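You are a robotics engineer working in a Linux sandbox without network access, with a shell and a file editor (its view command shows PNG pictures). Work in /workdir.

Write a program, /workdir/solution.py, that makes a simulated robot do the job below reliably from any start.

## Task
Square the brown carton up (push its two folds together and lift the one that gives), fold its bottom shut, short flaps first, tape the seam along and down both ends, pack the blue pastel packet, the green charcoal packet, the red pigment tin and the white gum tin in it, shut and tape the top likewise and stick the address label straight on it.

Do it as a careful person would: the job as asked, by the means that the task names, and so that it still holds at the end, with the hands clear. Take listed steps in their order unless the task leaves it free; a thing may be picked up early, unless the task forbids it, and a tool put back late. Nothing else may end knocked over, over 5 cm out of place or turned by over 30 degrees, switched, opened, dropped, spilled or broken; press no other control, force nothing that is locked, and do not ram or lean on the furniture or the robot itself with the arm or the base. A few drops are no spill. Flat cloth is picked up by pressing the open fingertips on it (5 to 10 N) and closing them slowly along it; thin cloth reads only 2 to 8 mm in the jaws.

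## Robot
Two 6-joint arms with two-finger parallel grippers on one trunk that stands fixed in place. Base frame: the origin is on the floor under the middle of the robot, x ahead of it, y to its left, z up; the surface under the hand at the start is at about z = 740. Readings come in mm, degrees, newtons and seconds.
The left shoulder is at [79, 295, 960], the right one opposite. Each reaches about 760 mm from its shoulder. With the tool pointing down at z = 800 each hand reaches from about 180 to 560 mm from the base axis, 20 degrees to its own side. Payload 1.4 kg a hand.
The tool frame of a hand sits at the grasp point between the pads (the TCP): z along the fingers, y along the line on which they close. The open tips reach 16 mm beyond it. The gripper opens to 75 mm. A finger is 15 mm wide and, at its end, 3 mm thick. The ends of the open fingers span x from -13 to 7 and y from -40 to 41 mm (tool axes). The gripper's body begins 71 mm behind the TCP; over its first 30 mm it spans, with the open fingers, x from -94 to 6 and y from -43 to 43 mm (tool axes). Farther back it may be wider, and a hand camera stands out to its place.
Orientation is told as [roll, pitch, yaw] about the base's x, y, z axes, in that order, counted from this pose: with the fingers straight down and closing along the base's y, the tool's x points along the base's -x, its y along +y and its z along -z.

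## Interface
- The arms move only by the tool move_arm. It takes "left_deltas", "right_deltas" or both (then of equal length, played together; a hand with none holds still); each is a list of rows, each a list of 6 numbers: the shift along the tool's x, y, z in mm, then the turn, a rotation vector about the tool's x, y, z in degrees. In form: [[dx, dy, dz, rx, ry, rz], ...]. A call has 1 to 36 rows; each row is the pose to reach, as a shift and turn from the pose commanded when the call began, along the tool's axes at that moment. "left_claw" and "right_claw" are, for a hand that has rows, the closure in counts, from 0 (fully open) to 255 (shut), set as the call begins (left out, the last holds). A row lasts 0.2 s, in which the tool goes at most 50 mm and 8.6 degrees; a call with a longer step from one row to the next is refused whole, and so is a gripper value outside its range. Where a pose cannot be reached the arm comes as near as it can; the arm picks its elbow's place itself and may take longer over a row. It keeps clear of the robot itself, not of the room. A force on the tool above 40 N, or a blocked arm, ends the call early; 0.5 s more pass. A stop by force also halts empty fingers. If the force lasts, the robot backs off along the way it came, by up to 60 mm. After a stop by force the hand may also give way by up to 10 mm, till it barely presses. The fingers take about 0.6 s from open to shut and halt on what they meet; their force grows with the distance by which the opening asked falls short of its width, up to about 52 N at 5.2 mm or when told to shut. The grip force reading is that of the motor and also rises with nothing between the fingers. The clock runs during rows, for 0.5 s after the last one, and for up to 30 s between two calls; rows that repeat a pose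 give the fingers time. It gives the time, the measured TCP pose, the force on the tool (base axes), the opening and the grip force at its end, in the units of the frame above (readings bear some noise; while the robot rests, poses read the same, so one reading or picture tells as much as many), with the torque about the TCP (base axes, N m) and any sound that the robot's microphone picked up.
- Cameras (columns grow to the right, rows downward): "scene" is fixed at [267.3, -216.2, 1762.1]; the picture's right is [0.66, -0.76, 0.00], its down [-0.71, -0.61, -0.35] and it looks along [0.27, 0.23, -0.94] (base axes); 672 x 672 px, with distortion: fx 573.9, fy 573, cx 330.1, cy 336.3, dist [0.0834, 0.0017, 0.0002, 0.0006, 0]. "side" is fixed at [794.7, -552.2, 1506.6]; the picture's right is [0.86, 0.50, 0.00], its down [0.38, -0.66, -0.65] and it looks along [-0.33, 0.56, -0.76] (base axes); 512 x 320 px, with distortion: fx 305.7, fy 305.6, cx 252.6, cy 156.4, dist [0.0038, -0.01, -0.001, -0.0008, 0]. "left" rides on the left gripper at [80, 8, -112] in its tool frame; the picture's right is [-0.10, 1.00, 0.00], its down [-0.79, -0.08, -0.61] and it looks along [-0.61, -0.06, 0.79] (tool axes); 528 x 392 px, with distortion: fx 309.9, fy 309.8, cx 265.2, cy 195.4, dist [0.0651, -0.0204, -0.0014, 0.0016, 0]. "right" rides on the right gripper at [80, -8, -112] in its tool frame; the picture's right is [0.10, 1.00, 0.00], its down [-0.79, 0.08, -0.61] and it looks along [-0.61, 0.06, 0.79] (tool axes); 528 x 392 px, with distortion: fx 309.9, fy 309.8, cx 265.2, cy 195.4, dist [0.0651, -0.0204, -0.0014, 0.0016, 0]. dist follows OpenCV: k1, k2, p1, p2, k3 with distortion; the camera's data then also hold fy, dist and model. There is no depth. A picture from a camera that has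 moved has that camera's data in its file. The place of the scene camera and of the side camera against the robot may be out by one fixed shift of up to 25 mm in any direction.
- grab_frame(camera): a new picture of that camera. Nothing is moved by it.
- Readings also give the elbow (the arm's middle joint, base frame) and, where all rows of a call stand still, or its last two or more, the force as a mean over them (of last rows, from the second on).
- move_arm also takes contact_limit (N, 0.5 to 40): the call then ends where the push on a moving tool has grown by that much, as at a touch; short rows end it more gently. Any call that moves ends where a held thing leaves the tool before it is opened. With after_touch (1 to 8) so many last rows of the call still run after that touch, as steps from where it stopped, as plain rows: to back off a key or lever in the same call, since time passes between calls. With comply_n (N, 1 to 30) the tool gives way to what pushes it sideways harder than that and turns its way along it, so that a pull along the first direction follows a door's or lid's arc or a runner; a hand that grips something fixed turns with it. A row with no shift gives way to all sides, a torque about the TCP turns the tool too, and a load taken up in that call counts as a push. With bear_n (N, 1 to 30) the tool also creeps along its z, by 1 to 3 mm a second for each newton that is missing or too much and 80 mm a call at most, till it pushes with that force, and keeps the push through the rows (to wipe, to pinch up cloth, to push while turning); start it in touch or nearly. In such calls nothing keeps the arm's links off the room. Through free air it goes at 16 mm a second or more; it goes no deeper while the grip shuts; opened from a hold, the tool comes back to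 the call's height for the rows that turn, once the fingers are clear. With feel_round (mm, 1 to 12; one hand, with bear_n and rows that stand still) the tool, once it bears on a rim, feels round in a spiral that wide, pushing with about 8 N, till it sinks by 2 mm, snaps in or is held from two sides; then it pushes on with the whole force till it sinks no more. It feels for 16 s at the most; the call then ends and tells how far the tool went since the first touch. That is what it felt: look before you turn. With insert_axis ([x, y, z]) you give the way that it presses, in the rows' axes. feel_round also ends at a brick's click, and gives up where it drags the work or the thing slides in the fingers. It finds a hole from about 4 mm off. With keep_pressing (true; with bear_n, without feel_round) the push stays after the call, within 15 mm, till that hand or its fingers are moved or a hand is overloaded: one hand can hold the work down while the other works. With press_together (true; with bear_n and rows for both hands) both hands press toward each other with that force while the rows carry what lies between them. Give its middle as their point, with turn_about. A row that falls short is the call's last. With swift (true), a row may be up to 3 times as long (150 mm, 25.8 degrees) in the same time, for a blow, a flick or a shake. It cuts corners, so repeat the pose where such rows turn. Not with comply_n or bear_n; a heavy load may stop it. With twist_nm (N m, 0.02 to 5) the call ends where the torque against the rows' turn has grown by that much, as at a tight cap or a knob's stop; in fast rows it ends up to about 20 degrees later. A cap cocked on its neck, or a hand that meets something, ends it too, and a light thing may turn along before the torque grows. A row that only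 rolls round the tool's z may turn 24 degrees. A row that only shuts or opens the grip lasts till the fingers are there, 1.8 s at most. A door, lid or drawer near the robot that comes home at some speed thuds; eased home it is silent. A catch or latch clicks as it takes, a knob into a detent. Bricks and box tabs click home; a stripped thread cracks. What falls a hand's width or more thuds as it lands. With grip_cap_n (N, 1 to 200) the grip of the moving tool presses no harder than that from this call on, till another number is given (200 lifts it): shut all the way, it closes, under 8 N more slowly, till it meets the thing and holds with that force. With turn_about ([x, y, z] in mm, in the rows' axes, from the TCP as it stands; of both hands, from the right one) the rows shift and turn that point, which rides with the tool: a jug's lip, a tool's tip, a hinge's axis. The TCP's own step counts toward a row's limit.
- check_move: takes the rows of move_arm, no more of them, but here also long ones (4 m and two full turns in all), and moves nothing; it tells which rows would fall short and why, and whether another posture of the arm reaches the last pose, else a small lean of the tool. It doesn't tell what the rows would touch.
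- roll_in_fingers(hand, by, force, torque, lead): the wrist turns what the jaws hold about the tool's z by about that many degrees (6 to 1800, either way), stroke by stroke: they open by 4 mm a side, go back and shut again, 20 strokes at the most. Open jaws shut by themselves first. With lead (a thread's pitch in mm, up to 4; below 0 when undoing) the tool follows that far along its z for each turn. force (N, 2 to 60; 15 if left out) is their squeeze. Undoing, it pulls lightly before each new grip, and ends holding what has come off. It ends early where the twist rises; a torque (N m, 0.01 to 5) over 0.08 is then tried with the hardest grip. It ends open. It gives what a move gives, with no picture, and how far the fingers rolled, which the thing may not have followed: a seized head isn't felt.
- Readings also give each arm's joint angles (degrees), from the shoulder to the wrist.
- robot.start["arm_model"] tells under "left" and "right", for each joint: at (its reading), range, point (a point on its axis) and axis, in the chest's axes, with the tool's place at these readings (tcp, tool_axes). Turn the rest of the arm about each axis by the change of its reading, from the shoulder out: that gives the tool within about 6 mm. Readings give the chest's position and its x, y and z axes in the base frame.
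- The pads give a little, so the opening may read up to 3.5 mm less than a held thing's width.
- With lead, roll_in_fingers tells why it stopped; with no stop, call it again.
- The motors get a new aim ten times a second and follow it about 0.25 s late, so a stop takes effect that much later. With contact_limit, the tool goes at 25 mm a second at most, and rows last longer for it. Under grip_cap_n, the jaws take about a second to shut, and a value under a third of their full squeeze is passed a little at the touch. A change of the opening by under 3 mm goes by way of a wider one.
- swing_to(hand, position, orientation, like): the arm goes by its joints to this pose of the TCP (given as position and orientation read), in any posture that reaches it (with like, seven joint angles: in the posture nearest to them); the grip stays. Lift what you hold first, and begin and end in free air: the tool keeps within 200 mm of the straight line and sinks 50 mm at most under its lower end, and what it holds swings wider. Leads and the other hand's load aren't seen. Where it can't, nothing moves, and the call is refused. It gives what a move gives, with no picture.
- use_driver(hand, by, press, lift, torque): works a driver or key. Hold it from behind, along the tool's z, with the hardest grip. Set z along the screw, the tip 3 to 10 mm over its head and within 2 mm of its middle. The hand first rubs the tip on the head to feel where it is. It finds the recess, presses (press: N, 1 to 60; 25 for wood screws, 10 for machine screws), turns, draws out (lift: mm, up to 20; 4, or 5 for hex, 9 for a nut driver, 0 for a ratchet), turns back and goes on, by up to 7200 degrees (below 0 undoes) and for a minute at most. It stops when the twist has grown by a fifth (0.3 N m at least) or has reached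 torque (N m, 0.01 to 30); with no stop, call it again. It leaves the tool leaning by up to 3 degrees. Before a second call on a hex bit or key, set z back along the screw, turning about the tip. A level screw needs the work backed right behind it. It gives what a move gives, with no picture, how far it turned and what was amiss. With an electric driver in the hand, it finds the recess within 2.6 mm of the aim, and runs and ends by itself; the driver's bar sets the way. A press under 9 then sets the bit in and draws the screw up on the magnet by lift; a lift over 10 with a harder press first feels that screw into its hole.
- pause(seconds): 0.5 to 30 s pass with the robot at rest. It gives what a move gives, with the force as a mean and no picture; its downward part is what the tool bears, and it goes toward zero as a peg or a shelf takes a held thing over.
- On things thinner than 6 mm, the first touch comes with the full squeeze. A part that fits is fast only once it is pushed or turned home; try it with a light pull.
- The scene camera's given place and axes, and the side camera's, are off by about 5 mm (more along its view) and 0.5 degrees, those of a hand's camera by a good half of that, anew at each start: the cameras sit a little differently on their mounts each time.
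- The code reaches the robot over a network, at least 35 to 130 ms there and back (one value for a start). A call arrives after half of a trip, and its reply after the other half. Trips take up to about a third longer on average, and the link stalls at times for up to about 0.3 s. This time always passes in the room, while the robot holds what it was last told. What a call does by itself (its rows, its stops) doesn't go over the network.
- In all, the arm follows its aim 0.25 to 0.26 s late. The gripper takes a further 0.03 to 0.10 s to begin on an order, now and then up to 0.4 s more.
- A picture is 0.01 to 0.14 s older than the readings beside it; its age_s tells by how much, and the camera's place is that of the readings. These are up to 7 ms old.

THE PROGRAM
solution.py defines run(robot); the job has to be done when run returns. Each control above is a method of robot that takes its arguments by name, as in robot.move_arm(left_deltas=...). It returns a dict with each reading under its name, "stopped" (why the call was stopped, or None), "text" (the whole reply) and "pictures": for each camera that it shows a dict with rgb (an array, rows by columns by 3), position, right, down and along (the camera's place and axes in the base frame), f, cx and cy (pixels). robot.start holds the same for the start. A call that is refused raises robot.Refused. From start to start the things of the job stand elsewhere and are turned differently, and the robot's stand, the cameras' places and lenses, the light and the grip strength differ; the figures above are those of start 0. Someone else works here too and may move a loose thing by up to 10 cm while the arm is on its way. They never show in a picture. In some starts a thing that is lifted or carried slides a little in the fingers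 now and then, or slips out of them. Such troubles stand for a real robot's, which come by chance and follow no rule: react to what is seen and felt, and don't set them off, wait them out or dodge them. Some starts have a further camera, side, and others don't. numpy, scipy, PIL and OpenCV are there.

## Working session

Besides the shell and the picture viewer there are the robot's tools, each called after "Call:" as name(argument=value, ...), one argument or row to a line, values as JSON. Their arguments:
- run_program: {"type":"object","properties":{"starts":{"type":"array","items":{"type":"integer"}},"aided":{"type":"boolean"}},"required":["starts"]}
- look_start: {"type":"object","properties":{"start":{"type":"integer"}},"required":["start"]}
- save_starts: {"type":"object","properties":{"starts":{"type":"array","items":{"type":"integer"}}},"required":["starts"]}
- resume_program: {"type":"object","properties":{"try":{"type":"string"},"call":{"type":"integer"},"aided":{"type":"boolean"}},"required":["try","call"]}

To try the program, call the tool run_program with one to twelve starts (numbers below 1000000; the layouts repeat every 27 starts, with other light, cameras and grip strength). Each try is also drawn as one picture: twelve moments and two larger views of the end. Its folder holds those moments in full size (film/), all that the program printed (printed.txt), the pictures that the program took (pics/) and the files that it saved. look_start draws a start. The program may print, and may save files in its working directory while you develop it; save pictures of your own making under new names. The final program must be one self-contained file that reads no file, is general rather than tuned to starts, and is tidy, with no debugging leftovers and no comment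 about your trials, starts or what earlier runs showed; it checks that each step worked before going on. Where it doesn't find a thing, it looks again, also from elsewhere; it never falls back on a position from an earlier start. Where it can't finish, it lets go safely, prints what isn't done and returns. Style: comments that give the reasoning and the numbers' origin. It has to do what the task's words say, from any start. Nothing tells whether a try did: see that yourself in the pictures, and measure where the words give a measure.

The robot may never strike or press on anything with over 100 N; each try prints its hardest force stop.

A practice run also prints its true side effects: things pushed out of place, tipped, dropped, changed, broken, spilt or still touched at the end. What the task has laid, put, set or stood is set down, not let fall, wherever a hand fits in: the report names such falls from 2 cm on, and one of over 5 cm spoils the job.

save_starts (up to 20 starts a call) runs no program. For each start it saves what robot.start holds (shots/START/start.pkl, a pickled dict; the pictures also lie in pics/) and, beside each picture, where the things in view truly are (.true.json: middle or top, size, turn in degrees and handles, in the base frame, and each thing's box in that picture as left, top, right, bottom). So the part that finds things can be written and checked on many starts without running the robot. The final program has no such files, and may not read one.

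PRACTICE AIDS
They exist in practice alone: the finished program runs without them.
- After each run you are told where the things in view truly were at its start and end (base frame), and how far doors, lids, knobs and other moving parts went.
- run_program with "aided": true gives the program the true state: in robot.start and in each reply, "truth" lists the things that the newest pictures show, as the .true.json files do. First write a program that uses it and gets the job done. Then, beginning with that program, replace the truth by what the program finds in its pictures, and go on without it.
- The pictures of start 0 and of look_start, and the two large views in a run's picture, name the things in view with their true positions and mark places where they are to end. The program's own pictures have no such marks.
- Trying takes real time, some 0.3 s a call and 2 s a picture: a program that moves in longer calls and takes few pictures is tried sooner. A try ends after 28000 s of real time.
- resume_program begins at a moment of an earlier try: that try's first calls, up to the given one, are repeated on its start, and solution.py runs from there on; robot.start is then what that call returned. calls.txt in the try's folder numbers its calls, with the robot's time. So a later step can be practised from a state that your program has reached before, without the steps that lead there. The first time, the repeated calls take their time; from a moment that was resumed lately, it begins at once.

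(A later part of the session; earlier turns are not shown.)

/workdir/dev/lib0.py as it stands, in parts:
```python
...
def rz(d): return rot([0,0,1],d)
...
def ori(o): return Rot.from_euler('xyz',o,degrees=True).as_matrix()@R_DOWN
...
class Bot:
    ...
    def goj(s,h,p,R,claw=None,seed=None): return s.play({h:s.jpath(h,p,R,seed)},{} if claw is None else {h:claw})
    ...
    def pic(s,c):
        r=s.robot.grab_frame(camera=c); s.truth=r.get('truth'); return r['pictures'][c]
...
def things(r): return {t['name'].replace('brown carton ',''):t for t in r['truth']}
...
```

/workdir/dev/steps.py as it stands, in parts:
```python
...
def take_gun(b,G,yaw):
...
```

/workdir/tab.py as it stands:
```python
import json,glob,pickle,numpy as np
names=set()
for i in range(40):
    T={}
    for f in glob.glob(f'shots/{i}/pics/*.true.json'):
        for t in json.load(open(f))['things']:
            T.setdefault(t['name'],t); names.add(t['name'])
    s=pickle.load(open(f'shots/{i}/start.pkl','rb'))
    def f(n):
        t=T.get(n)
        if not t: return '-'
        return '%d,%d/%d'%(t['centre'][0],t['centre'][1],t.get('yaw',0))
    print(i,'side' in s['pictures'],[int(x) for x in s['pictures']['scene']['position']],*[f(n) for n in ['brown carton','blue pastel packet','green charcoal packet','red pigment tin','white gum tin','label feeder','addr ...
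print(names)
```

```bash
cd /workdir && ls && ls dev runs
```

```text
dev
mk.py
mont.py
pics
runs
shots
showlog.py
solution.py
start0
tab.py
v
dev:
camlib.py
e1.py
e2.py
e3.py
e4.py
e5.py
e6.py
e7.py
e8.py
e9.py
fit1.py
lib0.py
s1.py
s2.py
s3.py
s4.py
s5.py
steps.py

runs:
003_start0
004_start0
005_start0
006_start0
007_start0
008_start0
009_start4
010_start4
011_start4
012_start4
013_start6
014_start6
015_start6
016_start6
017_start6
```

```bash
cd /workdir && cat dev/lib0.py && cat dev/steps.py && cat dev/e8.py && cat mk.py
```

```text
import numpy as np, cv2, pickle
from scipy.spatial.transform import Rotation as Rot
np.set_printoptions(precision=1, suppress=True, linewidth=160)
R_DOWN=np.diag([-1.,1,-1])
TABLE=740.
def unit(v):
    v=np.asarray(v,float); return v/np.linalg.norm(v)
def rot(axis,deg):
    a=unit(axis); t=np.radians(deg)
    K=np.array([[0,-a[2],a[1]],[a[2],0,-a[0]],[-a[1],a[0],0]])
    return np.eye(3)+np.sin(t)*K+(1-np.cos(t))*K@K
def rz(d): return rot([0,0,1],d)
def ry(d): return rot([0,1,0],d)
def rx(d): return rot([1,0,0],d)
def ori(o): return Rot.from_euler('xyz',o,degrees=True).as_matrix()@R_DOWN
def rpy(R): return Rot.from_matrix(R@R_DOWN).as_euler('xyz',degrees=True)
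def rvec(R): return Rot.from_matrix(R).as_rotvec(degrees=True)
def rmat(v): return Rot.from_rotvec(v,degrees=True).as_matrix()
J6=[0,1,3,4,5,6]
LIM=np.array([[-148,173],[-88,118],[2,175],[-88,88],[2,178],[-118,118.]])
def _rx(t): c,s=np.cos(t),np.sin(t); return np.array([[1,0,0],[0,c,-s],[0,s,c]])
def _ry(t): c,s=np.cos(t),np.sin(t); return np.array([[c,0,s],[0,1,0],[-s,0,c]])
def _rz(t): c,s=np.cos(t),np.sin(t); return np.array([[c,-s,0],[s,c,0],[0,0,1]])
class Kin:
    lim=LIM
    def __init__(s,h,*a):
        s.s=1 if h=='right' else -1; s.base=np.array([60,-300.*s.s,960])
    def chain(s,q):
        a=np.radians(q); R1=_rz(s.s*a[0]); er=R1[:,0]; et=R1[:,1]; ez=R1[:,2]
        d=lambda t: np.sin(t)*er+np.cos(t)*ez
        sh=s.base+20*er; el=sh+264*d(a[1]); w4=el+252.25*d(a[1]+a[2]-np.radians(13.76))
        be=a[1]+a[2]+a[3]; w5=w4+74*d(be); R4=R1@_ry(be); R=R4@_rx(s.s*(a[4]-np.pi/2))@_rz(s.s*a[5])
        return w5+R@[44,0,166.3],R,np.array([s.base,sh,el,w4,w5,w5]),np.array([s.s*ez,et,et,et,s.s*R4[:,0],s.s*R[:,2]])
    def fk(s,q): return s.chain(q)[:2]
    def jac(s,q):
        p,R,P,A=s.chain(q)
        return np.vstack([np.cross(A,p-P).T,A.T])
    def solve(s,p,R):
        """joints and margin in degrees (below 0: out of reach)"""
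        w=p-R@[44,0,166.3]-s.base; psi=np.arctan2(w[1],w[0]); Q=_rz(-psi)@R
        a=np.arcsin(np.clip(-Q[1,2],-1,1)); be=np.arctan2(Q[0,2],Q[2,2])
        if be<-np.pi/3: be+=2*np.pi
        c=np.arctan2(Q[1,0],Q[1,1])
        r=np.hypot(w[0],w[1])-20-74*np.sin(be); z=w[2]-74*np.cos(be); D=np.hypot(r,z)
        ce=(D*D-264**2-252.25**2)/(2*264*252.25); e=np.arccos(np.clip(ce,-1,1))
        j2=np.arctan2(r,z)-np.arctan2(252.25*np.sin(e),264+252.25*np.cos(e))
        q=np.degrees([s.s*psi,j2,e,0,s.s*a,s.s*c]); q[2]+=13.76; q[4]+=90; q[3]=np.degrees(be)-q[1]-q[2]
        return q,min((q-LIM[:,0]).min(),(LIM[:,1]-q).min(),(512-D)/2)
    def ik(s,p,R,q=None):
        q,m=s.solve(p,R); return np.clip(q,LIM[:,0],LIM[:,1]),max(0,-m)*10
KP=np.array([80,80,80,10,10,10.])
DB=np.array([.3,1.2,.7,.9,.85,.85])
TIP=np.array([-3,0,16.])
HANDS=('left','right')
class Bot:
    def __init__(s,robot):
        s.robot=robot; s.r=robot.start; st=robot.start
        if RESUME:
            import base64
            s.__dict__.update(pickle.loads(base64.b64decode(RESUME))); s.r={**s.r0,**st}; s.log=[]
            s.kin={h:Kin(h) for h in HANDS}; s.rec(); return
        s.model=st['arm_model']; s.chest=np.array(st['chest position']); s.mem={}
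        s.kin={h:Kin(h) for h in HANDS}
        s.cmd={h:s.q(h) for h in HANDS}; s.des=dict(s.cmd)
        s.W={h:np.zeros(3) for h in HANDS}; s.dir={h:np.zeros(6) for h in HANDS}
        s.off={h:np.zeros(6) for h in HANDS}; s.pt={h:TIP.copy() for h in HANDS}
        s.log=[]
    def q(s,h): return np.array(s.r[h+'_joint angles'])[J6]
    def pose(s,h):
        R=ori(s.r[h+'_orientation']); return np.array(s.r[h+'_position'])+R@s.pt[h],R
    def aim(s,h):
        p,R=s.kin[h].fk(s.des[h]); return p+R@s.pt[h],R
    def F(s,h): return np.array(s.r[h+'_ft_force'])
    def rec(s,tag=''):
        s.log.append(dict(tag=tag,r={k:v for k,v in s.r.items() if k not in('pictures','text')},state=pickle.dumps({k:getattr(s,k) for k in('model','chest','mem','cmd','des','W','dir','off','pt')})))
    def ik(s,h,p,R,q=None):
        q,e=s.kin[h].ik(np.array(p,float)-R@s.pt[h],R,s.des[h] if q is None else q)
        if e>2: print('UNREACHABLE',h,np.array(p),rpy(R),q,round(e))
        return q
    def give(s,h,q,F):
        p,R,P,A=s.kin[h].chain(q)
        w,c=s.mem.get('load'+h,(0,np.zeros(3)))
        return np.degrees((np.cross(A,p+R@s.pt[h]-P)@F+w*np.cross(A,p+R@c-P)[:,2])/1000/KP)
    def Fext(s,h):
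        p,R,P,A=s.kin[h].chain(s.q(h)); J=np.cross(A,p+R@s.pt[h]-P)/1000
        w=1/(KP*np.radians(DB))
        return np.linalg.lstsq(J*w[:,None],KP*np.radians(s.cmd[h]-s.q(h)-s.off[h]-s.give(h,s.q(h),np.zeros(3)))*w,rcond=None)[0]
    def play(s,paths,claw={},fric=1.,**kw):
        """paths: hand -> list of (q_des, force)"""
        n=max(len(v) for v in paths.values()); C={}
        for h,v in paths.items():
            v=list(v)+[v[-1]]*(n-len(v)); out=[s.cmd[h]]; prev=s.des[h]; d=s.dir[h].copy()
            for q,F in v:
                dq=q-prev; d=np.where(np.abs(dq)>0.01,np.sign(dq),d); prev=q
                out.append(np.clip(q+s.off[h]+fric*d*DB+s.give(h,q,F),s.kin[h].lim[:,0]+.3,s.kin[h].lim[:,1]-.3))
            C[h]=out; s.des[h]=prev; s.W[h]=v[-1][1]; s.dir[h]=d
        return s.send(C,claw,**kw)
    def send(s,C,claw={},**kw):
        rows={h:[] for h in C}; n=len(next(iter(C.values())))
        for i in range(1,n):
            m=1
            for h,v in C.items():
                a,b=s.kin[h].fk(v[i-1]),s.kin[h].fk(v[i])
                m=max(m,int(np.ceil(np.linalg.norm(a[0]-b[0])/46)),int(np.ceil(np.linalg.norm(rvec(a[1].T@b[1]))/8.1)))
            for h,v in C.items(): rows[h]+=[v[i-1]+(v[i]-v[i-1])*k/m for k in range(1,m+1)]
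        n=len(next(iter(rows.values())))
        for k in range(0,n,36):
            a=dict(kw)
            for h,v in rows.items():
                p0,R0=s.kin[h].fk(s.cmd[h])
                a[h+'_deltas']=[[float(x) for x in np.r_[R0.T@(p-p0),rvec(R0.T@R)]] for p,R in map(s.kin[h].fk,v[k:k+36])]
                if h in claw: a[h+'_claw']=int(claw[h])
                s.cmd[h]=v[k:k+36][-1]
            s.r=s.robot.move_arm(**a); s.rec('rows')
            if s.r['stopped']:
                print('STOPPED',s.r['stopped'])
                for h in rows: s.cmd[h]=s.q(h); s.des[h]=s.q(h); s.W[h]=np.zeros(3)
                break
        return s.r
    def path(s,h,way,step=30,turn=7,n=None):
        """way: list of (p,R[,F]); straight lines from the present aim"""
        a=s.aim(h)+(s.W[h],); q=s.des[h]; out=[]
        for w in way:
            b=(np.array(w[0],float) if w[0] is not None else a[0],w[1] if len(w)>1 and w[1] is not None else a[1],np.array(w[2],float) if len(w)>2 else np.zeros(3))
            v=rvec(a[1].T@b[1]); m=n or int(max(1,np.ceil(np.linalg.norm(b[0]-a[0])/step),np.ceil(np.linalg.norm(v)/turn),np.ceil(np.linalg.norm(b[2]-a[2])/5)))
            for k in range(1,m+1):
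                q=s.ik(h,a[0]+(b[0]-a[0])*k/m,a[1]@rmat(v*k/m),q); out.append((q,a[2]+(b[2]-a[2])*k/m))
            a=b
        return out
    def jpath(s,h,p,R,seed=None):
        qb=s.ik(h,p,R,seed); qa=s.des[h]; n=int(np.abs(qb-qa).max()/5)+1
        return [(qa+(qb-qa)*k/n,np.zeros(3)) for k in range(1,n+1)]
    def go(s,h,p,R=None,F=(0,0,0),claw=None,step=30,hold=0,**kw):
        L=s.path(h,[(p,R,F)],step)
        return s.play({h:L+[L[-1]]*hold},{} if claw is None else {h:claw},**kw)
    def go2(s,wl,wr,claw={},step=30,n=None,**kw):
        return s.play({'left':s.path('left',wl,step,n=n),'right':s.path('right',wr,step,n=n)},claw,**kw)
    def goj(s,h,p,R,claw=None,seed=None): return s.play({h:s.jpath(h,p,R,seed)},{} if claw is None else {h:claw})
    def settle(s,hs=HANDS,n=3,tol=.25):
        hs=[hs] if isinstance(hs,str) else hs
        for _ in range(n):
            C={}
            for h in hs:
                e=s.des[h]-s.q(h); big=np.abs(e)>tol*np.array([1,1,1,1.5,1.5,2])
                if not big.any(): continue
                d=np.where(big,np.sign(e),s.dir[h])
                s.off[h]=s.off[h]+np.where(big&(d==s.dir[h]),e,0)+np.where(big&(d!=s.dir[h]),.5*e,0); s.dir[h]=d
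                c=s.des[h]+s.off[h]+d*DB+s.give(h,s.des[h],s.W[h]); C[h]=[s.cmd[h],c,c]
            if not C: break
            s.send(C)
    def grip(s,h,claw,n=3,**kw): return s.send({h:[s.cmd[h]]*(n+1)},{h:claw},**kw)
    def show(s,h,tag=''):
        p,R=s.pose(h)
        print(tag,h,'t',s.r['time_s'],'p',p,'rpy',rpy(R),'aim-p',s.aim(h)[0]-p,'F',s.F(h),'op',s.r[h+'_opening'],'q',s.q(h))
    def pic(s,c):
        r=s.robot.grab_frame(camera=c); s.truth=r.get('truth'); return r['pictures'][c]
    def save(s): pickle.dump(s.log,open('log.pkl','wb'))
def things(r): return {t['name'].replace('brown carton ',''):t for t in r['truth']}
def state(r):
    T=things(r); s=''
    for k,t in T.items():
        if 'now' in t: s+=' %s=%g'%(''.join(w[0] for w in k.split()),t['now'])
    for k in('brown carton','red tape gun'):
        if k in T: s+=' | %s %s yaw %s tilt %s'%(k,T[k]['centre'],T[k]['yaw'],T[k]['tilt'])
    return s
Z=np.array([0,0,1.])

def run(robot):
    b=Bot(robot)
    try: main(b)
    finally: b.save()
X=np.array([1.,0,0]); Y=np.array([0,1.,0])
def tool(z,x):
    z=unit(z); y=unit(np.cross(z,x)); return np.array([np.cross(y,z),y,z]).T
def cs(a): return np.cos(np.radians(a)),np.sin(np.radians(a))
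def carton_truth(r):
    T=things(r); A=[];B=[];DA=[];DB_=[]
    for s_,(a,w,h,ax) in dict(front=(0,-86.75,50.5,[1,0,0]),back=(0,86.75,50.5,[-1,0,0]),left=(-121.75,0,47,[0,0,-1]),right=(121.75,0,47,[0,0,1])).items():
        for e,sg in(('bottom',-1),('top',1)):
            t=T.get('%s %s flap'%(s_,e))
            if t:
                A.append([a,sg*h,w]);B.append(t['pivot'])
                if w: DA.append(np.array(ax)*sg*100); DB_.append(np.array(t['axis'])*100)
    A=np.array(A,float);B=np.array(B,float)
    a=np.vstack([A-A.mean(0)]+DA); b_=np.vstack([B-B.mean(0)]+DB_)
    R=Rot.align_vectors(b_,a)[0].as_matrix()
    return B.mean(0)-R@A.mean(0),R
def cstate(r):
    T=things(r)
    try: c,R=carton_truth(r); s='c %s u %s v %s'%(c.round(),(100*R[:,0]).round(),(100*R[:,1]).round())
    except Exception as e: s='?'
    return s+''.join(' %s=%.0f'%(''.join(w[0] for w in k.split()),t['now']) for k,t in sorted(T.items()) if 'now' in t and k not in('back wall',) and (abs(t['now'])>1.5))
def pr(b,tag,hs=HANDS):
    s='%s t%.0f'%(tag,b.r['time_s'])
    for h in hs:
        p,R=b.pose(h); s+=' %s%s e%s F%s'%(h[0],p.round(),(p-b.aim(h)[0]).round(),b.Fext(h).round())
    print(s.replace('. ',' ').replace('.]',']').replace('  ',' '),cstate(b.r).replace('. ',' ').replace('.]',']').replace('  ',' '))
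def square(b,C,yaw,slide=110):
    u=rz(yaw)@X; v=np.cross(Z,u); R0=tool(-Z,-v)
    RL=rot(v,-35)@R0; RR=rot(v,-25)@R0
    pl=C-135*u-0*v; prr=C+305*u-0*v
    b.play({'left':b.jpath('left',pl+70*Z,RL),'right':b.jpath('right',prr+70*Z,RR)},{'left':255,'right':255})
    b.go2([(pl+22*Z,RL)],[(prr+22*Z,RR)],step=15); b.go2([(pl+3*Z,RL,-2*Z)],[(prr+2*Z,RR,-2*Z)],n=6); pr(b,'go')
    b.go2([(pl+12*u,RL,-3*Z+5*u),(pl+12*u,RL,-3*Z+25*u)],[(prr-15*u+1*Z,RR,-5*u),(prr-15*u+3*Z,RR,-25*u)],n=4); pr(b,'push')
    def at(a,f,sh=0,up=0):
        c,s=cs(a); sh=sh*u
        lean=np.interp(a,[20,85,110,135],[-25,-10,-30,-35])
        r=(prr-20*u+sh+170*((c-1)*u+s*Z)-np.interp(a,[0,10,95,135],[0,10,8,14])*Z,rot(v,lean)@R0,-f*u+np.interp(a,[70,100],[0,-2])*Z)
        back=np.clip((a-108)/12,0,1)
        l=(pl+12*u+sh+up*Z+back*(-70*u+60*Z)+np.clip((a-120)/15,0,1)*(-70*u+70*Z),rot(v,np.interp(a,[85,100],[-35,-48]))@R0,((0 if up else np.interp(a,[20,35],[-3,-1]))*Z+f*u)*(1-back))
        return [l],[r]
    for grp in (((10,22),(20,15),(30,8)),((45,4),(60,2),(75,1),(85,1)),((85,1,0,12),(85,1,slide/2,12),(85,1,slide,12)),((95,1,slide,12),(108,1,slide,12)),((114,0,slide,12),(120,0,slide,12)),((128,0,slide,12),(140,0,slide,12))):
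        W=[at(*x) for x in grp]
        b.go2(sum((w[0] for w in W),[]),sum((w[1] for w in W),[]),n=3); pr(b,'lift %d'%grp[-1][0])
        if b.r['stopped']: return False
    b.r=b.robot.pause(seconds=4)
    b.play({'right':b.path('right',[(at(a,0,slide)[1][0][0]+d*(u+.5*Z),at(a,0,slide)[1][0][1]) for a,d in ((120,0),(105,5),(90,15))]+[(at(80,0,slide)[1][0][0]+40*u+40*Z,R0)])}); pr(b,'back')
    return True
def side_pose(h,c,u,spin,down,fwd):
    sg=1 if h=='right' else -1
    z=unit(-sg*u-np.tan(np.radians(down))*Z+np.tan(np.radians(fwd))*np.cross(Z,u))
    return rot(z,sg*spin)@tool(z,-Z)
def side_choice(b,h,c,u,c2,u2,deg):
    sg=1 if h=='right' else -1; best=None
    for down in(10,20,30,40):
        for fwd in(-10,0,10,20,30,40):
            for s0 in range(-180,180,15):
                m=1e9
                for t in(0,.5,1):
                    ut=unit(u+(u2-u)*t); R=side_pose(h,c,ut,s0+deg*t,down,fwd)
                    m=min(m,b.kin[h].solve(c+(c2-c)*t+sg*123.5*ut-R@TIP,R)[1])
                sc=min(m,15)-.3*np.hypot(down,fwd)+.01*m
                if best is None or sc>best[0]: best=(sc,m,s0,down,fwd)
    print(h,'choice',best)
    return best[2:]
def turn(b,c,u,deg,c2,u2,f=8,up=TABLE+185):
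    """squeeze the end walls at c and spin the hands; u points to the right"""
    ch={h:side_choice(b,h,c,u,c2,u2,deg) for h in HANDS}
    def hands(c,u,a,gap,f):
        return [(c+sg*(123.5+gap)*u,side_pose(h,c,u,ch[h][0]+a,*ch[h][1:]),-sg*f*u+(.6*Z if f else 0)) for h,sg in(('left',-1),('right',1))]
    l,r=hands(c,u,0,40,0)
    b.play({'left':b.jpath('left',l[0]+140*Z-30*u,l[1]),'right':b.jpath('right',r[0]+140*Z+30*u,r[1])},{'left':255,'right':255})
    b.go2([l],[r]); b.settle(n=1); pr(b,'beside')
    def go(ws,**k):
        W=[hands(*w) for w in ws]; b.go2([w[0] for w in W],[w[1] for w in W],**k)
    go([(c,u,0,0,0),(c,u,0,0,f)],n=4); pr(b,'squeezed')
    up=max(c[2],c2[2],up)
    top=np.r_[c[:2],up]; top2=np.r_[c2[:2],up]
    go([(top,u,0,0,f)],n=5); pr(b,'up')
    n=int(abs(deg)/30)
    for k in range(1,n+1):
        go([(top+(top2-top)*k/n,unit(u+(u2-u)*k/n),deg*k/n,0,f)],n=5); pr(b,'spin %d'%(deg*k/n))
    go([(c2,u2,deg,0,f)],n=6); pr(b,'down')
    go([(c2,u2,deg,0,0),(c2,u2,deg,45,0)],n=3); pr(b,'let go')
def stand(b,c,u,S,u2,p0=30,p1=78):
    h='right'; v=np.cross(Z,u); b.pt[h]=np.zeros(3)
    sx=max((1,-1),key=lambda sx:b.kin[h].solve(c-122*v+87*Z,tool(rot(-u,p0)@v,sx*u))[1]+b.kin[h].solve(np.r_[S,1000.]+87*np.cross(Z,u2),tool(rot(-u2,p1)@np.cross(Z,u2),sx*u2))[1])
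    R=tool(rot(-u,p0)@v,sx*u); P=c-122*v+87*Z
    b.goj(h,P-60*v+40*Z,R,claw=60); b.go(h,P-45*v+15*Z); b.settle(h,n=1); pr(b,'before flap',[h]); b.pic(h)
    b.go(h,P+8*Z,step=12); pr(b,'at flap',[h])
    b.go(h,P+40*Z+10*v,claw=255,step=7); pr(b,'pinched %s'%b.r[h+'_opening'],[h]); b.pic(h)
    piv0=c+133*v-85*Z; piv1=np.r_[S,TABLE]-85*np.cross(Z,u2)
    def at(th):
        t=np.clip((th-10)/70,0,1); ut=unit(u+(u2-u)*t); vt=np.cross(Z,ut); Q=rot(-ut,th); pitch=min(p1,th+p0-10*t)
        z=rot(-ut,pitch)@vt
        return piv0+(piv1-piv0)*t+Q@(-183.5*vt+172*Z)-72*z,tool(z,sx*ut)
    for grp in((10,20),(30,40),(50,60),(70,80),(90,)):
        b.play({h:b.path(h,[at(t) for t in grp],step=15)}); pr(b,'stand %d'%grp[-1],[h])
    b.grip(h,100); pr(b,'open',[h])
    p,R=b.aim(h); b.go(h,p-45*R[:,2],step=15); pr(b,'off',[h]); b.pt[h]=TIP.copy()
SG={'left':-1,'right':1}
def vee(h,u,lean,fwd,twist=0):
    f=np.cross(Z,u); z=unit(-Z-SG[h]*np.tan(np.radians(lean))*u+np.tan(np.radians(fwd))*f)
    return tool(z,rz(-SG[h]*twist)@(SG[h]*u))
def fold_short(b,c,u,amax=175,hold=6):
    f=np.cross(Z,u)
    def at(h,a,out=0,F=0):
        n=-SG[h]*u; co,si=cs(a); fw=np.interp(a,[0,120],[25,10]) if h=='right' else 5; rho=np.interp(a,[60,130],[62,56]); nn=-co*n+si*Z
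        return (c+47*Z-121.75*n+rho*(si*n+co*Z)+(5+out)*nn+(.8*fw-15*(h=='right'))*f,vee(h,u,np.interp(a,[0,120,165],[35,28,12]),fw,np.interp(a,[60,140],[30,10])*(h=='right')),-F*nn)
    b.play({h:b.jpath(h,at(h,0,70)[0]+50*Z,at(h,0)[1]) for h in HANDS},{h:255 for h in HANDS})
    b.go2([at('left',0,30)],[at('right',0,30)]); pr(b,'beside')
    for grp in((0,15,30),(45,60,75,90),(105,120),(135,150),(165,amax)):
        b.go2(*[[at(h,a,0,min(3,a/15)) for a in grp] for h in HANDS],n=3); pr(b,'short %d'%grp[-1])
    b.r=b.robot.pause(seconds=hold); pr(b,'held'); b.pic('side')
    b.go2(*[[at(h,a,o) for a,o in((160,0),(140,0),(120,0),(100,5),(80,10),(60,25))] for h in HANDS],n=2); pr(b,'released')
    b.go2(*[[(at(h,0,10)[0]+70*Z,vee(h,u,35,30 if h=='right' else 10,30*(h=='right')))] for h in HANDS]); pr(b,'up')
def fold_long(b,c,u,hold=6):
    f=np.cross(Z,u)
    def at(h,a,out=0,F=0,rho=66):
        n=SG[h]*f; co,si=cs(a); du=np.interp(a,[45,85],[15,50]); nn=-co*n+si*Z
        return (c+50.5*Z-86.75*n+rho*(si*n+co*Z)+(5+out)*nn+SG[h]*du*u,vee(h,u,40,15,20) if h=='left' else vee(h,u,30,20,40),-F*nn)
    b.go2(*[[(at(h,0,35)[0]+45*Z+SG[h]*100*u,at(h,0)[1]),(at(h,0,35)[0]+45*Z,at(h,0)[1])] for h in HANDS])
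    b.go2([at('left',0,30)],[at('right',0,30)]); pr(b,'beside')
    for grp in((0,15,30),(45,60),(75,90)):
        b.go2(*[[at(h,a,0,min(5,a/10)) for a in grp] for h in HANDS],n=3); pr(b,'long %d'%grp[-1])
        if b.r['stopped']: return
    b.go2(*[[at(h,90,0,6)] for h in HANDS],n=3); pr(b,'pressed'); b.pic('side')
    b.r=b.robot.pause(seconds=hold); pr(b,'held')
    b.go2(*[[at(h,70,10),at(h,45,25)] for h in HANDS],n=3); pr(b,'released')
    b.pic('side')
RN=np.array([[0,0,-1],[0,-1,0],[-1,0,0.]])
TILT=8; PG=np.array([-192,33.5,-3.]); RG=ori([0,-TILT,0])@rz(180); COM=np.array([-130,48,0.])
def take_gun(b,G,yaw):
    h='right'; b.pt[h]=np.zeros(3); com=G+rz(yaw)@COM
    for y2 in np.arange(yaw,yaw+60):
        P=com+rz(y2)@(PG-COM); R=rz(y2)@RG
        if min(b.kin[h].solve(p,R)[1] for p in(P,P+100*Z))>3: break
    P0=G+rz(yaw)@PG; P0=P0+.3*(P-P0); print('gun turned by',y2-yaw)
    b.goj(h,P0+110*Z,R,claw=0); b.go(h,P0+45*Z); b.pic(h)
    b.go(h,P0,step=12); b.go(h,P,claw=255,step=4,hold=3); pr(b,'gun gripped %s'%b.r[h+'_opening'],[h])
    b.mem['load'+h]=(3.9,RG.T@(COM-PG))
    b.go(h,P+120*Z); b.pic(h); print(things(dict(truth=b.truth)).get('red tape gun'))
    b.pt[h]=RG.T@-PG
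def gun(u,phi):
    """tool axes with the gun nose down, leaning phi toward the left"""
    return np.array([np.cross(Z,u),-u,Z]).T@rx(-phi)@RN@RG
def hold_seam(b,c,u,F=12):
    h='left'; R=vee(h,u,36,5); p=c-80*u+54*Z
    b.play({h:b.path(h,[(p+90*Z-20*u,R)])},{h:0}); b.pic(h)
    b.play({h:b.path(h,[(p+40*Z,R),(p+20*Z,R,-5*Z),(p,R,-F*Z)],n=3)}); pr(b,'seam held',[h])
def frame(b):
    b.pic('side'); b.r['truth']=b.truth
    c,R=carton_truth(b.r); u=R[:,0].copy(); u[2]=0
    return c,unit(u)
def main(b):
    for h in HANDS: b.off[h]*=0
    c,u=frame(b); fold_short(b,c,u)
    c,u=frame(b); fold_long(b,c,u)
    b.go2(*[[(b.aim(h)[0]+35*Z+SG[h]*110*u,)] for h in HANDS])
    c,u=frame(b); hold_seam(b,c,u)
    take_gun(b,np.array([424,-486,769.])+rz(10)@[141.5,-50.5,0],10)
    b.goj('right',c+200*u+40*Z,gun(u,0)); pr(b,'gun ready'); b.pic('left'); b.pic('side')
import sys,pickle,base64
res=None
if len(sys.argv)>2:
    run,call=sys.argv[2],int(sys.argv[3])
    t=[float(l.split()[1]) for l in open(f'runs/{run}/calls.txt') if l.split()[0]==str(call)][0]
    L=[l for l in pickle.load(open(f'runs/{run}/log.pkl','rb')) if l['r']['time_s']<=t+.06][-1]
    st=pickle.loads(L['state']); st['r0']=L['r']; res=base64.b64encode(pickle.dumps(st))
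    print('resume at',t,L['r']['time_s'])
open('solution.py','w').write('RESUME=%r\n'%res+open('dev/lib0.py').read()+open('dev/steps.py').read()+open(sys.argv[1]).read())
```

```bash
cd /workdir && python3 - <<'E'
s=open('dev/e8.py').read()
s=s.replace("    take_gun(b,np.array([424,-486,769.])+rz(10)@[141.5,-50.5,0],10)\n","""    b.goj('right',np.array([440,-470,930.]),ori([0,-20,0])); b.pic('right'); g=things(dict(truth=b.truth)).get('red tape gun'); print(g)
    if g is None:
        b.goj('right',np.array([400,-450,930.]),ori([0,0,0])); b.pic('right'); g=things(dict(truth=b.truth)).get('red tape gun'); print(g)
    take_gun(b,np.array(g['centre'])+rz(g['yaw'])@[141.5,-50.5,0],g['yaw'])
""")
open('dev/e8.py','w').write(s)
E
python3 mk.py dev/e8.py 013_start6 27; cat dev/e9.py; python3 tab.py | head -40
```

```text
resume at 53.7 53.7
def main(b):
    b.pic('side'); b.r['truth']=b.truth
    for h in HANDS: b.off[h]*=0
    c,R=carton_truth(b.r); u=R[:,0].copy(); u[2]=0; u=unit(u); f=np.cross(Z,u)
    def at(h,a,out=0,F=0):
        n=-SG[h]*u; co,si=cs(a); fw=np.interp(a,[0,120],[25,10]) if h=='right' else 5; rho=np.interp(a,[60,130],[62,56]); nn=-co*n+si*Z
        return (c+47*Z-121.75*n+rho*(si*n+co*Z)+(5+out)*nn+(.8*fw-15*(h=='right'))*f,vee(h,u,np.interp(a,[0,120,155],[35,28,17]),fw,np.interp(a,[60,140],[30,10])*(h=='right')),-F*nn)
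    b.play({h:b.jpath(h,at(h,0,70)[0]+50*Z,at(h,0)[1]) for h in HANDS},{h:255 for h in HANDS})
    b.go2([at('left',0,30)],[at('right',0,30)]); pr(b,'beside')
    b.go2(*[[at(h,a,0,min(4,a/10)) for a in (0,15,30,45,60,75,90,105,115)] for h in HANDS],n=2); pr(b,'in')
    for k in range(4):
        b.go2(*[[at(h,a,o) for a,o in((100,0),(80,5),(60,10))] for h in HANDS],n=2); pr(b,'released')
        b.go2(*[[at(h,a,0,F) for a,F in((80,0),(100,3),(115,4))] for h in HANDS],n=2); pr(b,'in')
    b.go2(*[[at(h,a,o) for a,o in((100,0),(80,5),(60,10))] for h in HANDS],n=2); pr(b,'released')
    b.r=b.robot.pause(seconds=20); pr(b,'later')
0 True [267, -216, 1762] 450,-11/-94 522,183/84 449,226/-95 548,316/-129 680,86/86 670,210/-85 644,208/-85 [240.0, 101.0, 4.0] [740.0, 743.0] []
1 True [72, -787, 1306] - 464,185/-95 363,136/-60 548,47/-84 572,182/19 - 670,105/-90  None []
2 True [-301, 1070, 1145] 508,-55/-80 513,327/-171 446,189/68 552,238/-94 530,159/63 - 641,187/-104 [240.0, 101.0, 4.0] [740.0, 743.0] []
3 True [-141, -636, 1284] 459,-98/-93 471,99/3 336,248/-19 568,267/103 444,240/175 - 620,155/-90 [240.0, 101.0, 4.0] [740.0, 743.0] []
4 True [-16, 836, 1234] 355,-145/-89 486,71/-93 288,132/124 557,-44/37 394,92/-105 - 606,139/-104 [240.0, 101.0, 4.0] [740.0, 743.0] []
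5 True [-44, -659, 1170] 515,-101/-89 484,115/65 400,133/95 655,101/-96 640,170/-20 - 763,154/-55 [240.0, 101.0, 4.0] [740.0, 743.0] []
6 True [-339, 1399, 1250] 455,-65/-90 427,185/106 335,150/-94 531,276/-90 603,266/-108 646,155/-90 620,155/-90 [240.0, 101.0, 4.0] [740.0, 743.0] []
7 True [-95, 1363, 1325] 405,-65/-90 365,145/-87 285,150/-94 587,13/-66 331,257/-75 596,155/-90 570,155/-90 [240.0, 101.0, 4.0] [740.0, 743.0] [('red tape gun', [424.0, -486.0, 769.0], [307.0, 125.0, 58.0], 10.0)]
8 True [-2, -850, 1289] 446,-180/-78 469,41/-90 380,20/56 734,-86/-86 549,23/138 - 659,73/-120 [240.0, 101.0, 4.0] [740.0, 743.0] []
9 True [808, 831, 1124] 407,-191/-63 366,185/-74 365,54/-69 585,180/-159 510,24/119 - 685,26/-98 [240.0, 101.0, 4.0] [740.0, 743.0] []
10 True [-21, 743, 1203] 474,-148/-106 386,170/48 497,222/118 610,267/-156 293,43/-49 - 682,83/-105 [240.0, 101.0, 4.0] [740.0, 743.0] []
11 True [-44, -616, 1253] 470,-51/-75 494,321/-180 387,198/-89 471,215/-36 574,146/-13 - 675,204/-114 [240.0, 101.0, 4.0] [740.0, 743.0] []
12 True [-119, -750, 1286] 408,-218/-54 438,13/-91 331,89/-118 497,161/-65 524,-9/-179 - 652,63/-72 [240.0, 101.0, 4.0] [740.0, 743.0] []
13 True [528, 895, 1294] 323,-86/-71 396,153/-160 377,330/-97 561,-10/127 498,286/101 - 610,165/-53 [240.0, 101.0, 4.0] [740.0, 743.0] []
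14 True [-62, -780, 1228] 493,-124/-90 410,220/149 308,154/74 573,207/168 539,49/-38 - 620,105/-90 [240.0, 101.0, 4.0] [740.0, 743.0] []
15 True [-87, -658, 1205] 503,-73/-83 523,331/20 421,214/-87 560,113/32 489,229/30 - 680,152/-95 [240.0, 101.0, 4.0] [740.0, 743.0] []
16 True [119, 809, 1171] 455,-15/-90 415,195/-87 352,282/-3 295,161/75 539,209/145 646,205/-90 620,205/-90 [240.0, 101.0, 4.0] [740.0, 743.0] []
17 True [-128, -803, 1186] 455,-165/-90 432,157/62 313,100/71 536,170/-88 633,-43/91 - 620,55/-90 [240.0, 101.0, 4.0] [740.0, 743.0] []
18 True [-58, -819, 1249] 506,-244/-97 561,-28/-117 421,-18/-85 580,130/151 501,95/158 - 716,-58/-77 [240.0, 101.0, 4.0] [740.0, 743.0] []
19 True [-15, -848, 1116] 505,-165/-90 465,45/-87 385,50/-94 431,172/148 341,-52/88 - 670,55/-90 [240.0, 101.0, 4.0] [740.0, 743.0] []
20 True [-97, 836, 1066] 484,-85/-100 449,238/94 341,206/-136 605,291/-144 546,99/-123 - 680,96/-76 [240.0, 101.0, 4.0] [740.0, 743.0] []
21 True [-90, -789, 1212] 345,-164/-57 386,53/157 268,91/-112 432,147/-24 487,32/69 - 580,72/-77 [240.0, 101.0, 4.0] [740.0, 743.0] []
22 True [-164, -671, 1218] 454,-134/-66 396,67/-85 322,219/46 651,-51/-31 473,105/-148 - 592,184/-77 [240.0, 101.0, 4.0] [740.0, 743.0] []
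23 True [-155, -760, 1308] 380,-234/-79 342,-8/-62 532,47/-82 380,151/69 431,3/91 - 659,20/-82 [240.0, 101.0, 4.0] [740.0, 743.0] []
24 True [-54, -653, 1087] 422,-66/-76 485,226/111 371,140/-116 594,139/-25 688,16/163 - 609,274/-74 [240.0, 101.0, 4.0] [740.0, 743.0] []
25 True [178, 753, 1177] 407,-102/-97 400,126/-97 312,226/-106 516,79/12 564,304/-19 - 597,106/-90 [240.0, 101.0, 4.0] [740.0, 743.0] []
26 True [-99, -817, 1234] 404,-208/-67 415,-5/-87 314,44/-86 604,138/-66 502,18/99 - 630,-23/-108 [240.0, 101.0, 4.0] [740.0, 743.0] []
27 True [-81, 713, 1047] 450,-11/-94 522,183/84 449,226/-95 548,316/-129 680,86/86 - 644,208/-85 [240.0, 101.0, 4.0] [740.0, 743.0] []
28 True [-356, -899, 1437] - 464,185/-95 363,136/-60 548,47/-84 572,182/19 - 670,105/-90  None []
29 True [679, 868, 1106] 508,-55/-80 513,327/-171 446,189/68 552,238/-94 530,159/63 667,181/-104 641,187/-104 [240.0, 101.0, 4.0] [740.0, 743.0] []
30 True [-216, 1386, 1376] 459,-98/-93 471,99/3 336,248/-19 568,267/103 444,240/175 - 620,155/-90 [240.0, 101.0, 4.0] [740.0, 743.0] []
31 True [635, 900, 1174] 355,-145/-89 486,71/-93 288,132/124 557,-44/37 394,92/-105 - 606,139/-104 [240.0, 101.0, 4.0] [740.0, 743.0] [('red tape gun', [424.0, -536.0, 769.0], [307.0, 125.0, 58.0], 10.0)]
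32 True [88, 1218, 1185] 515,-101/-89 484,115/65 400,133/95 655,101/-96 640,170/-20 - 763,154/-55 [240.0, 101.0, 4.0] [740.0, 743.0] []
33 True [317, 1324, 1300] 455,-65/-90 427,185/106 335,150/-94 531,276/-90 603,266/-108 - 620,155/-90 [240.0, 101.0, 4.0] [740.0, 743.0] []
34 True [-41, 746, 1053] 405,-65/-90 365,145/-87 285,150/-94 587,13/-66 331,257/-75 596,155/-90 570,155/-90 [240.0, 101.0, 4.0] [740.0, 743.0] []
35 True [-216, -744, 1160] 446,-180/-78 469,41/-90 380,20/56 734,-86/-86 549,23/138 - 659,73/-120 [240.0, 101.0, 4.0] [740.0, 743.0] []
36 True [61, -181, 1809] 407,-191/-63 366,185/-74 365,54/-69 585,180/-159 510,24/119 - 685,26/-98 [240.0, 101.0, 4.0] [740.0, 743.0] [('red tape gun', [474.0, -586.0, 769.0], [307.0, 125.0, 58.0], 10.0)]
37 True [48, -763, 1239] 474,-148/-106 386,170/48 497,222/118 610,267/-156 293,43/-49 - 682,83/-105 [240.0, 101.0, 4.0] [740.0, 743.0] []
38 True [129, -741, 1194] 470,-51/-75 494,321/-180 387,198/-89 471,215/-36 574,146/-13 - 675,204/-114 [240.0, 101.0, 4.0] [740.0, 743.0] []
39 True [-184, -740, 1197] 408,-218/-54 438,13/-91 331,89/-118 497,161/-65 524,-9/-179 - 652,63/-72 [240.0, 101.0, 4.0] [740.0, 743.0] []
```

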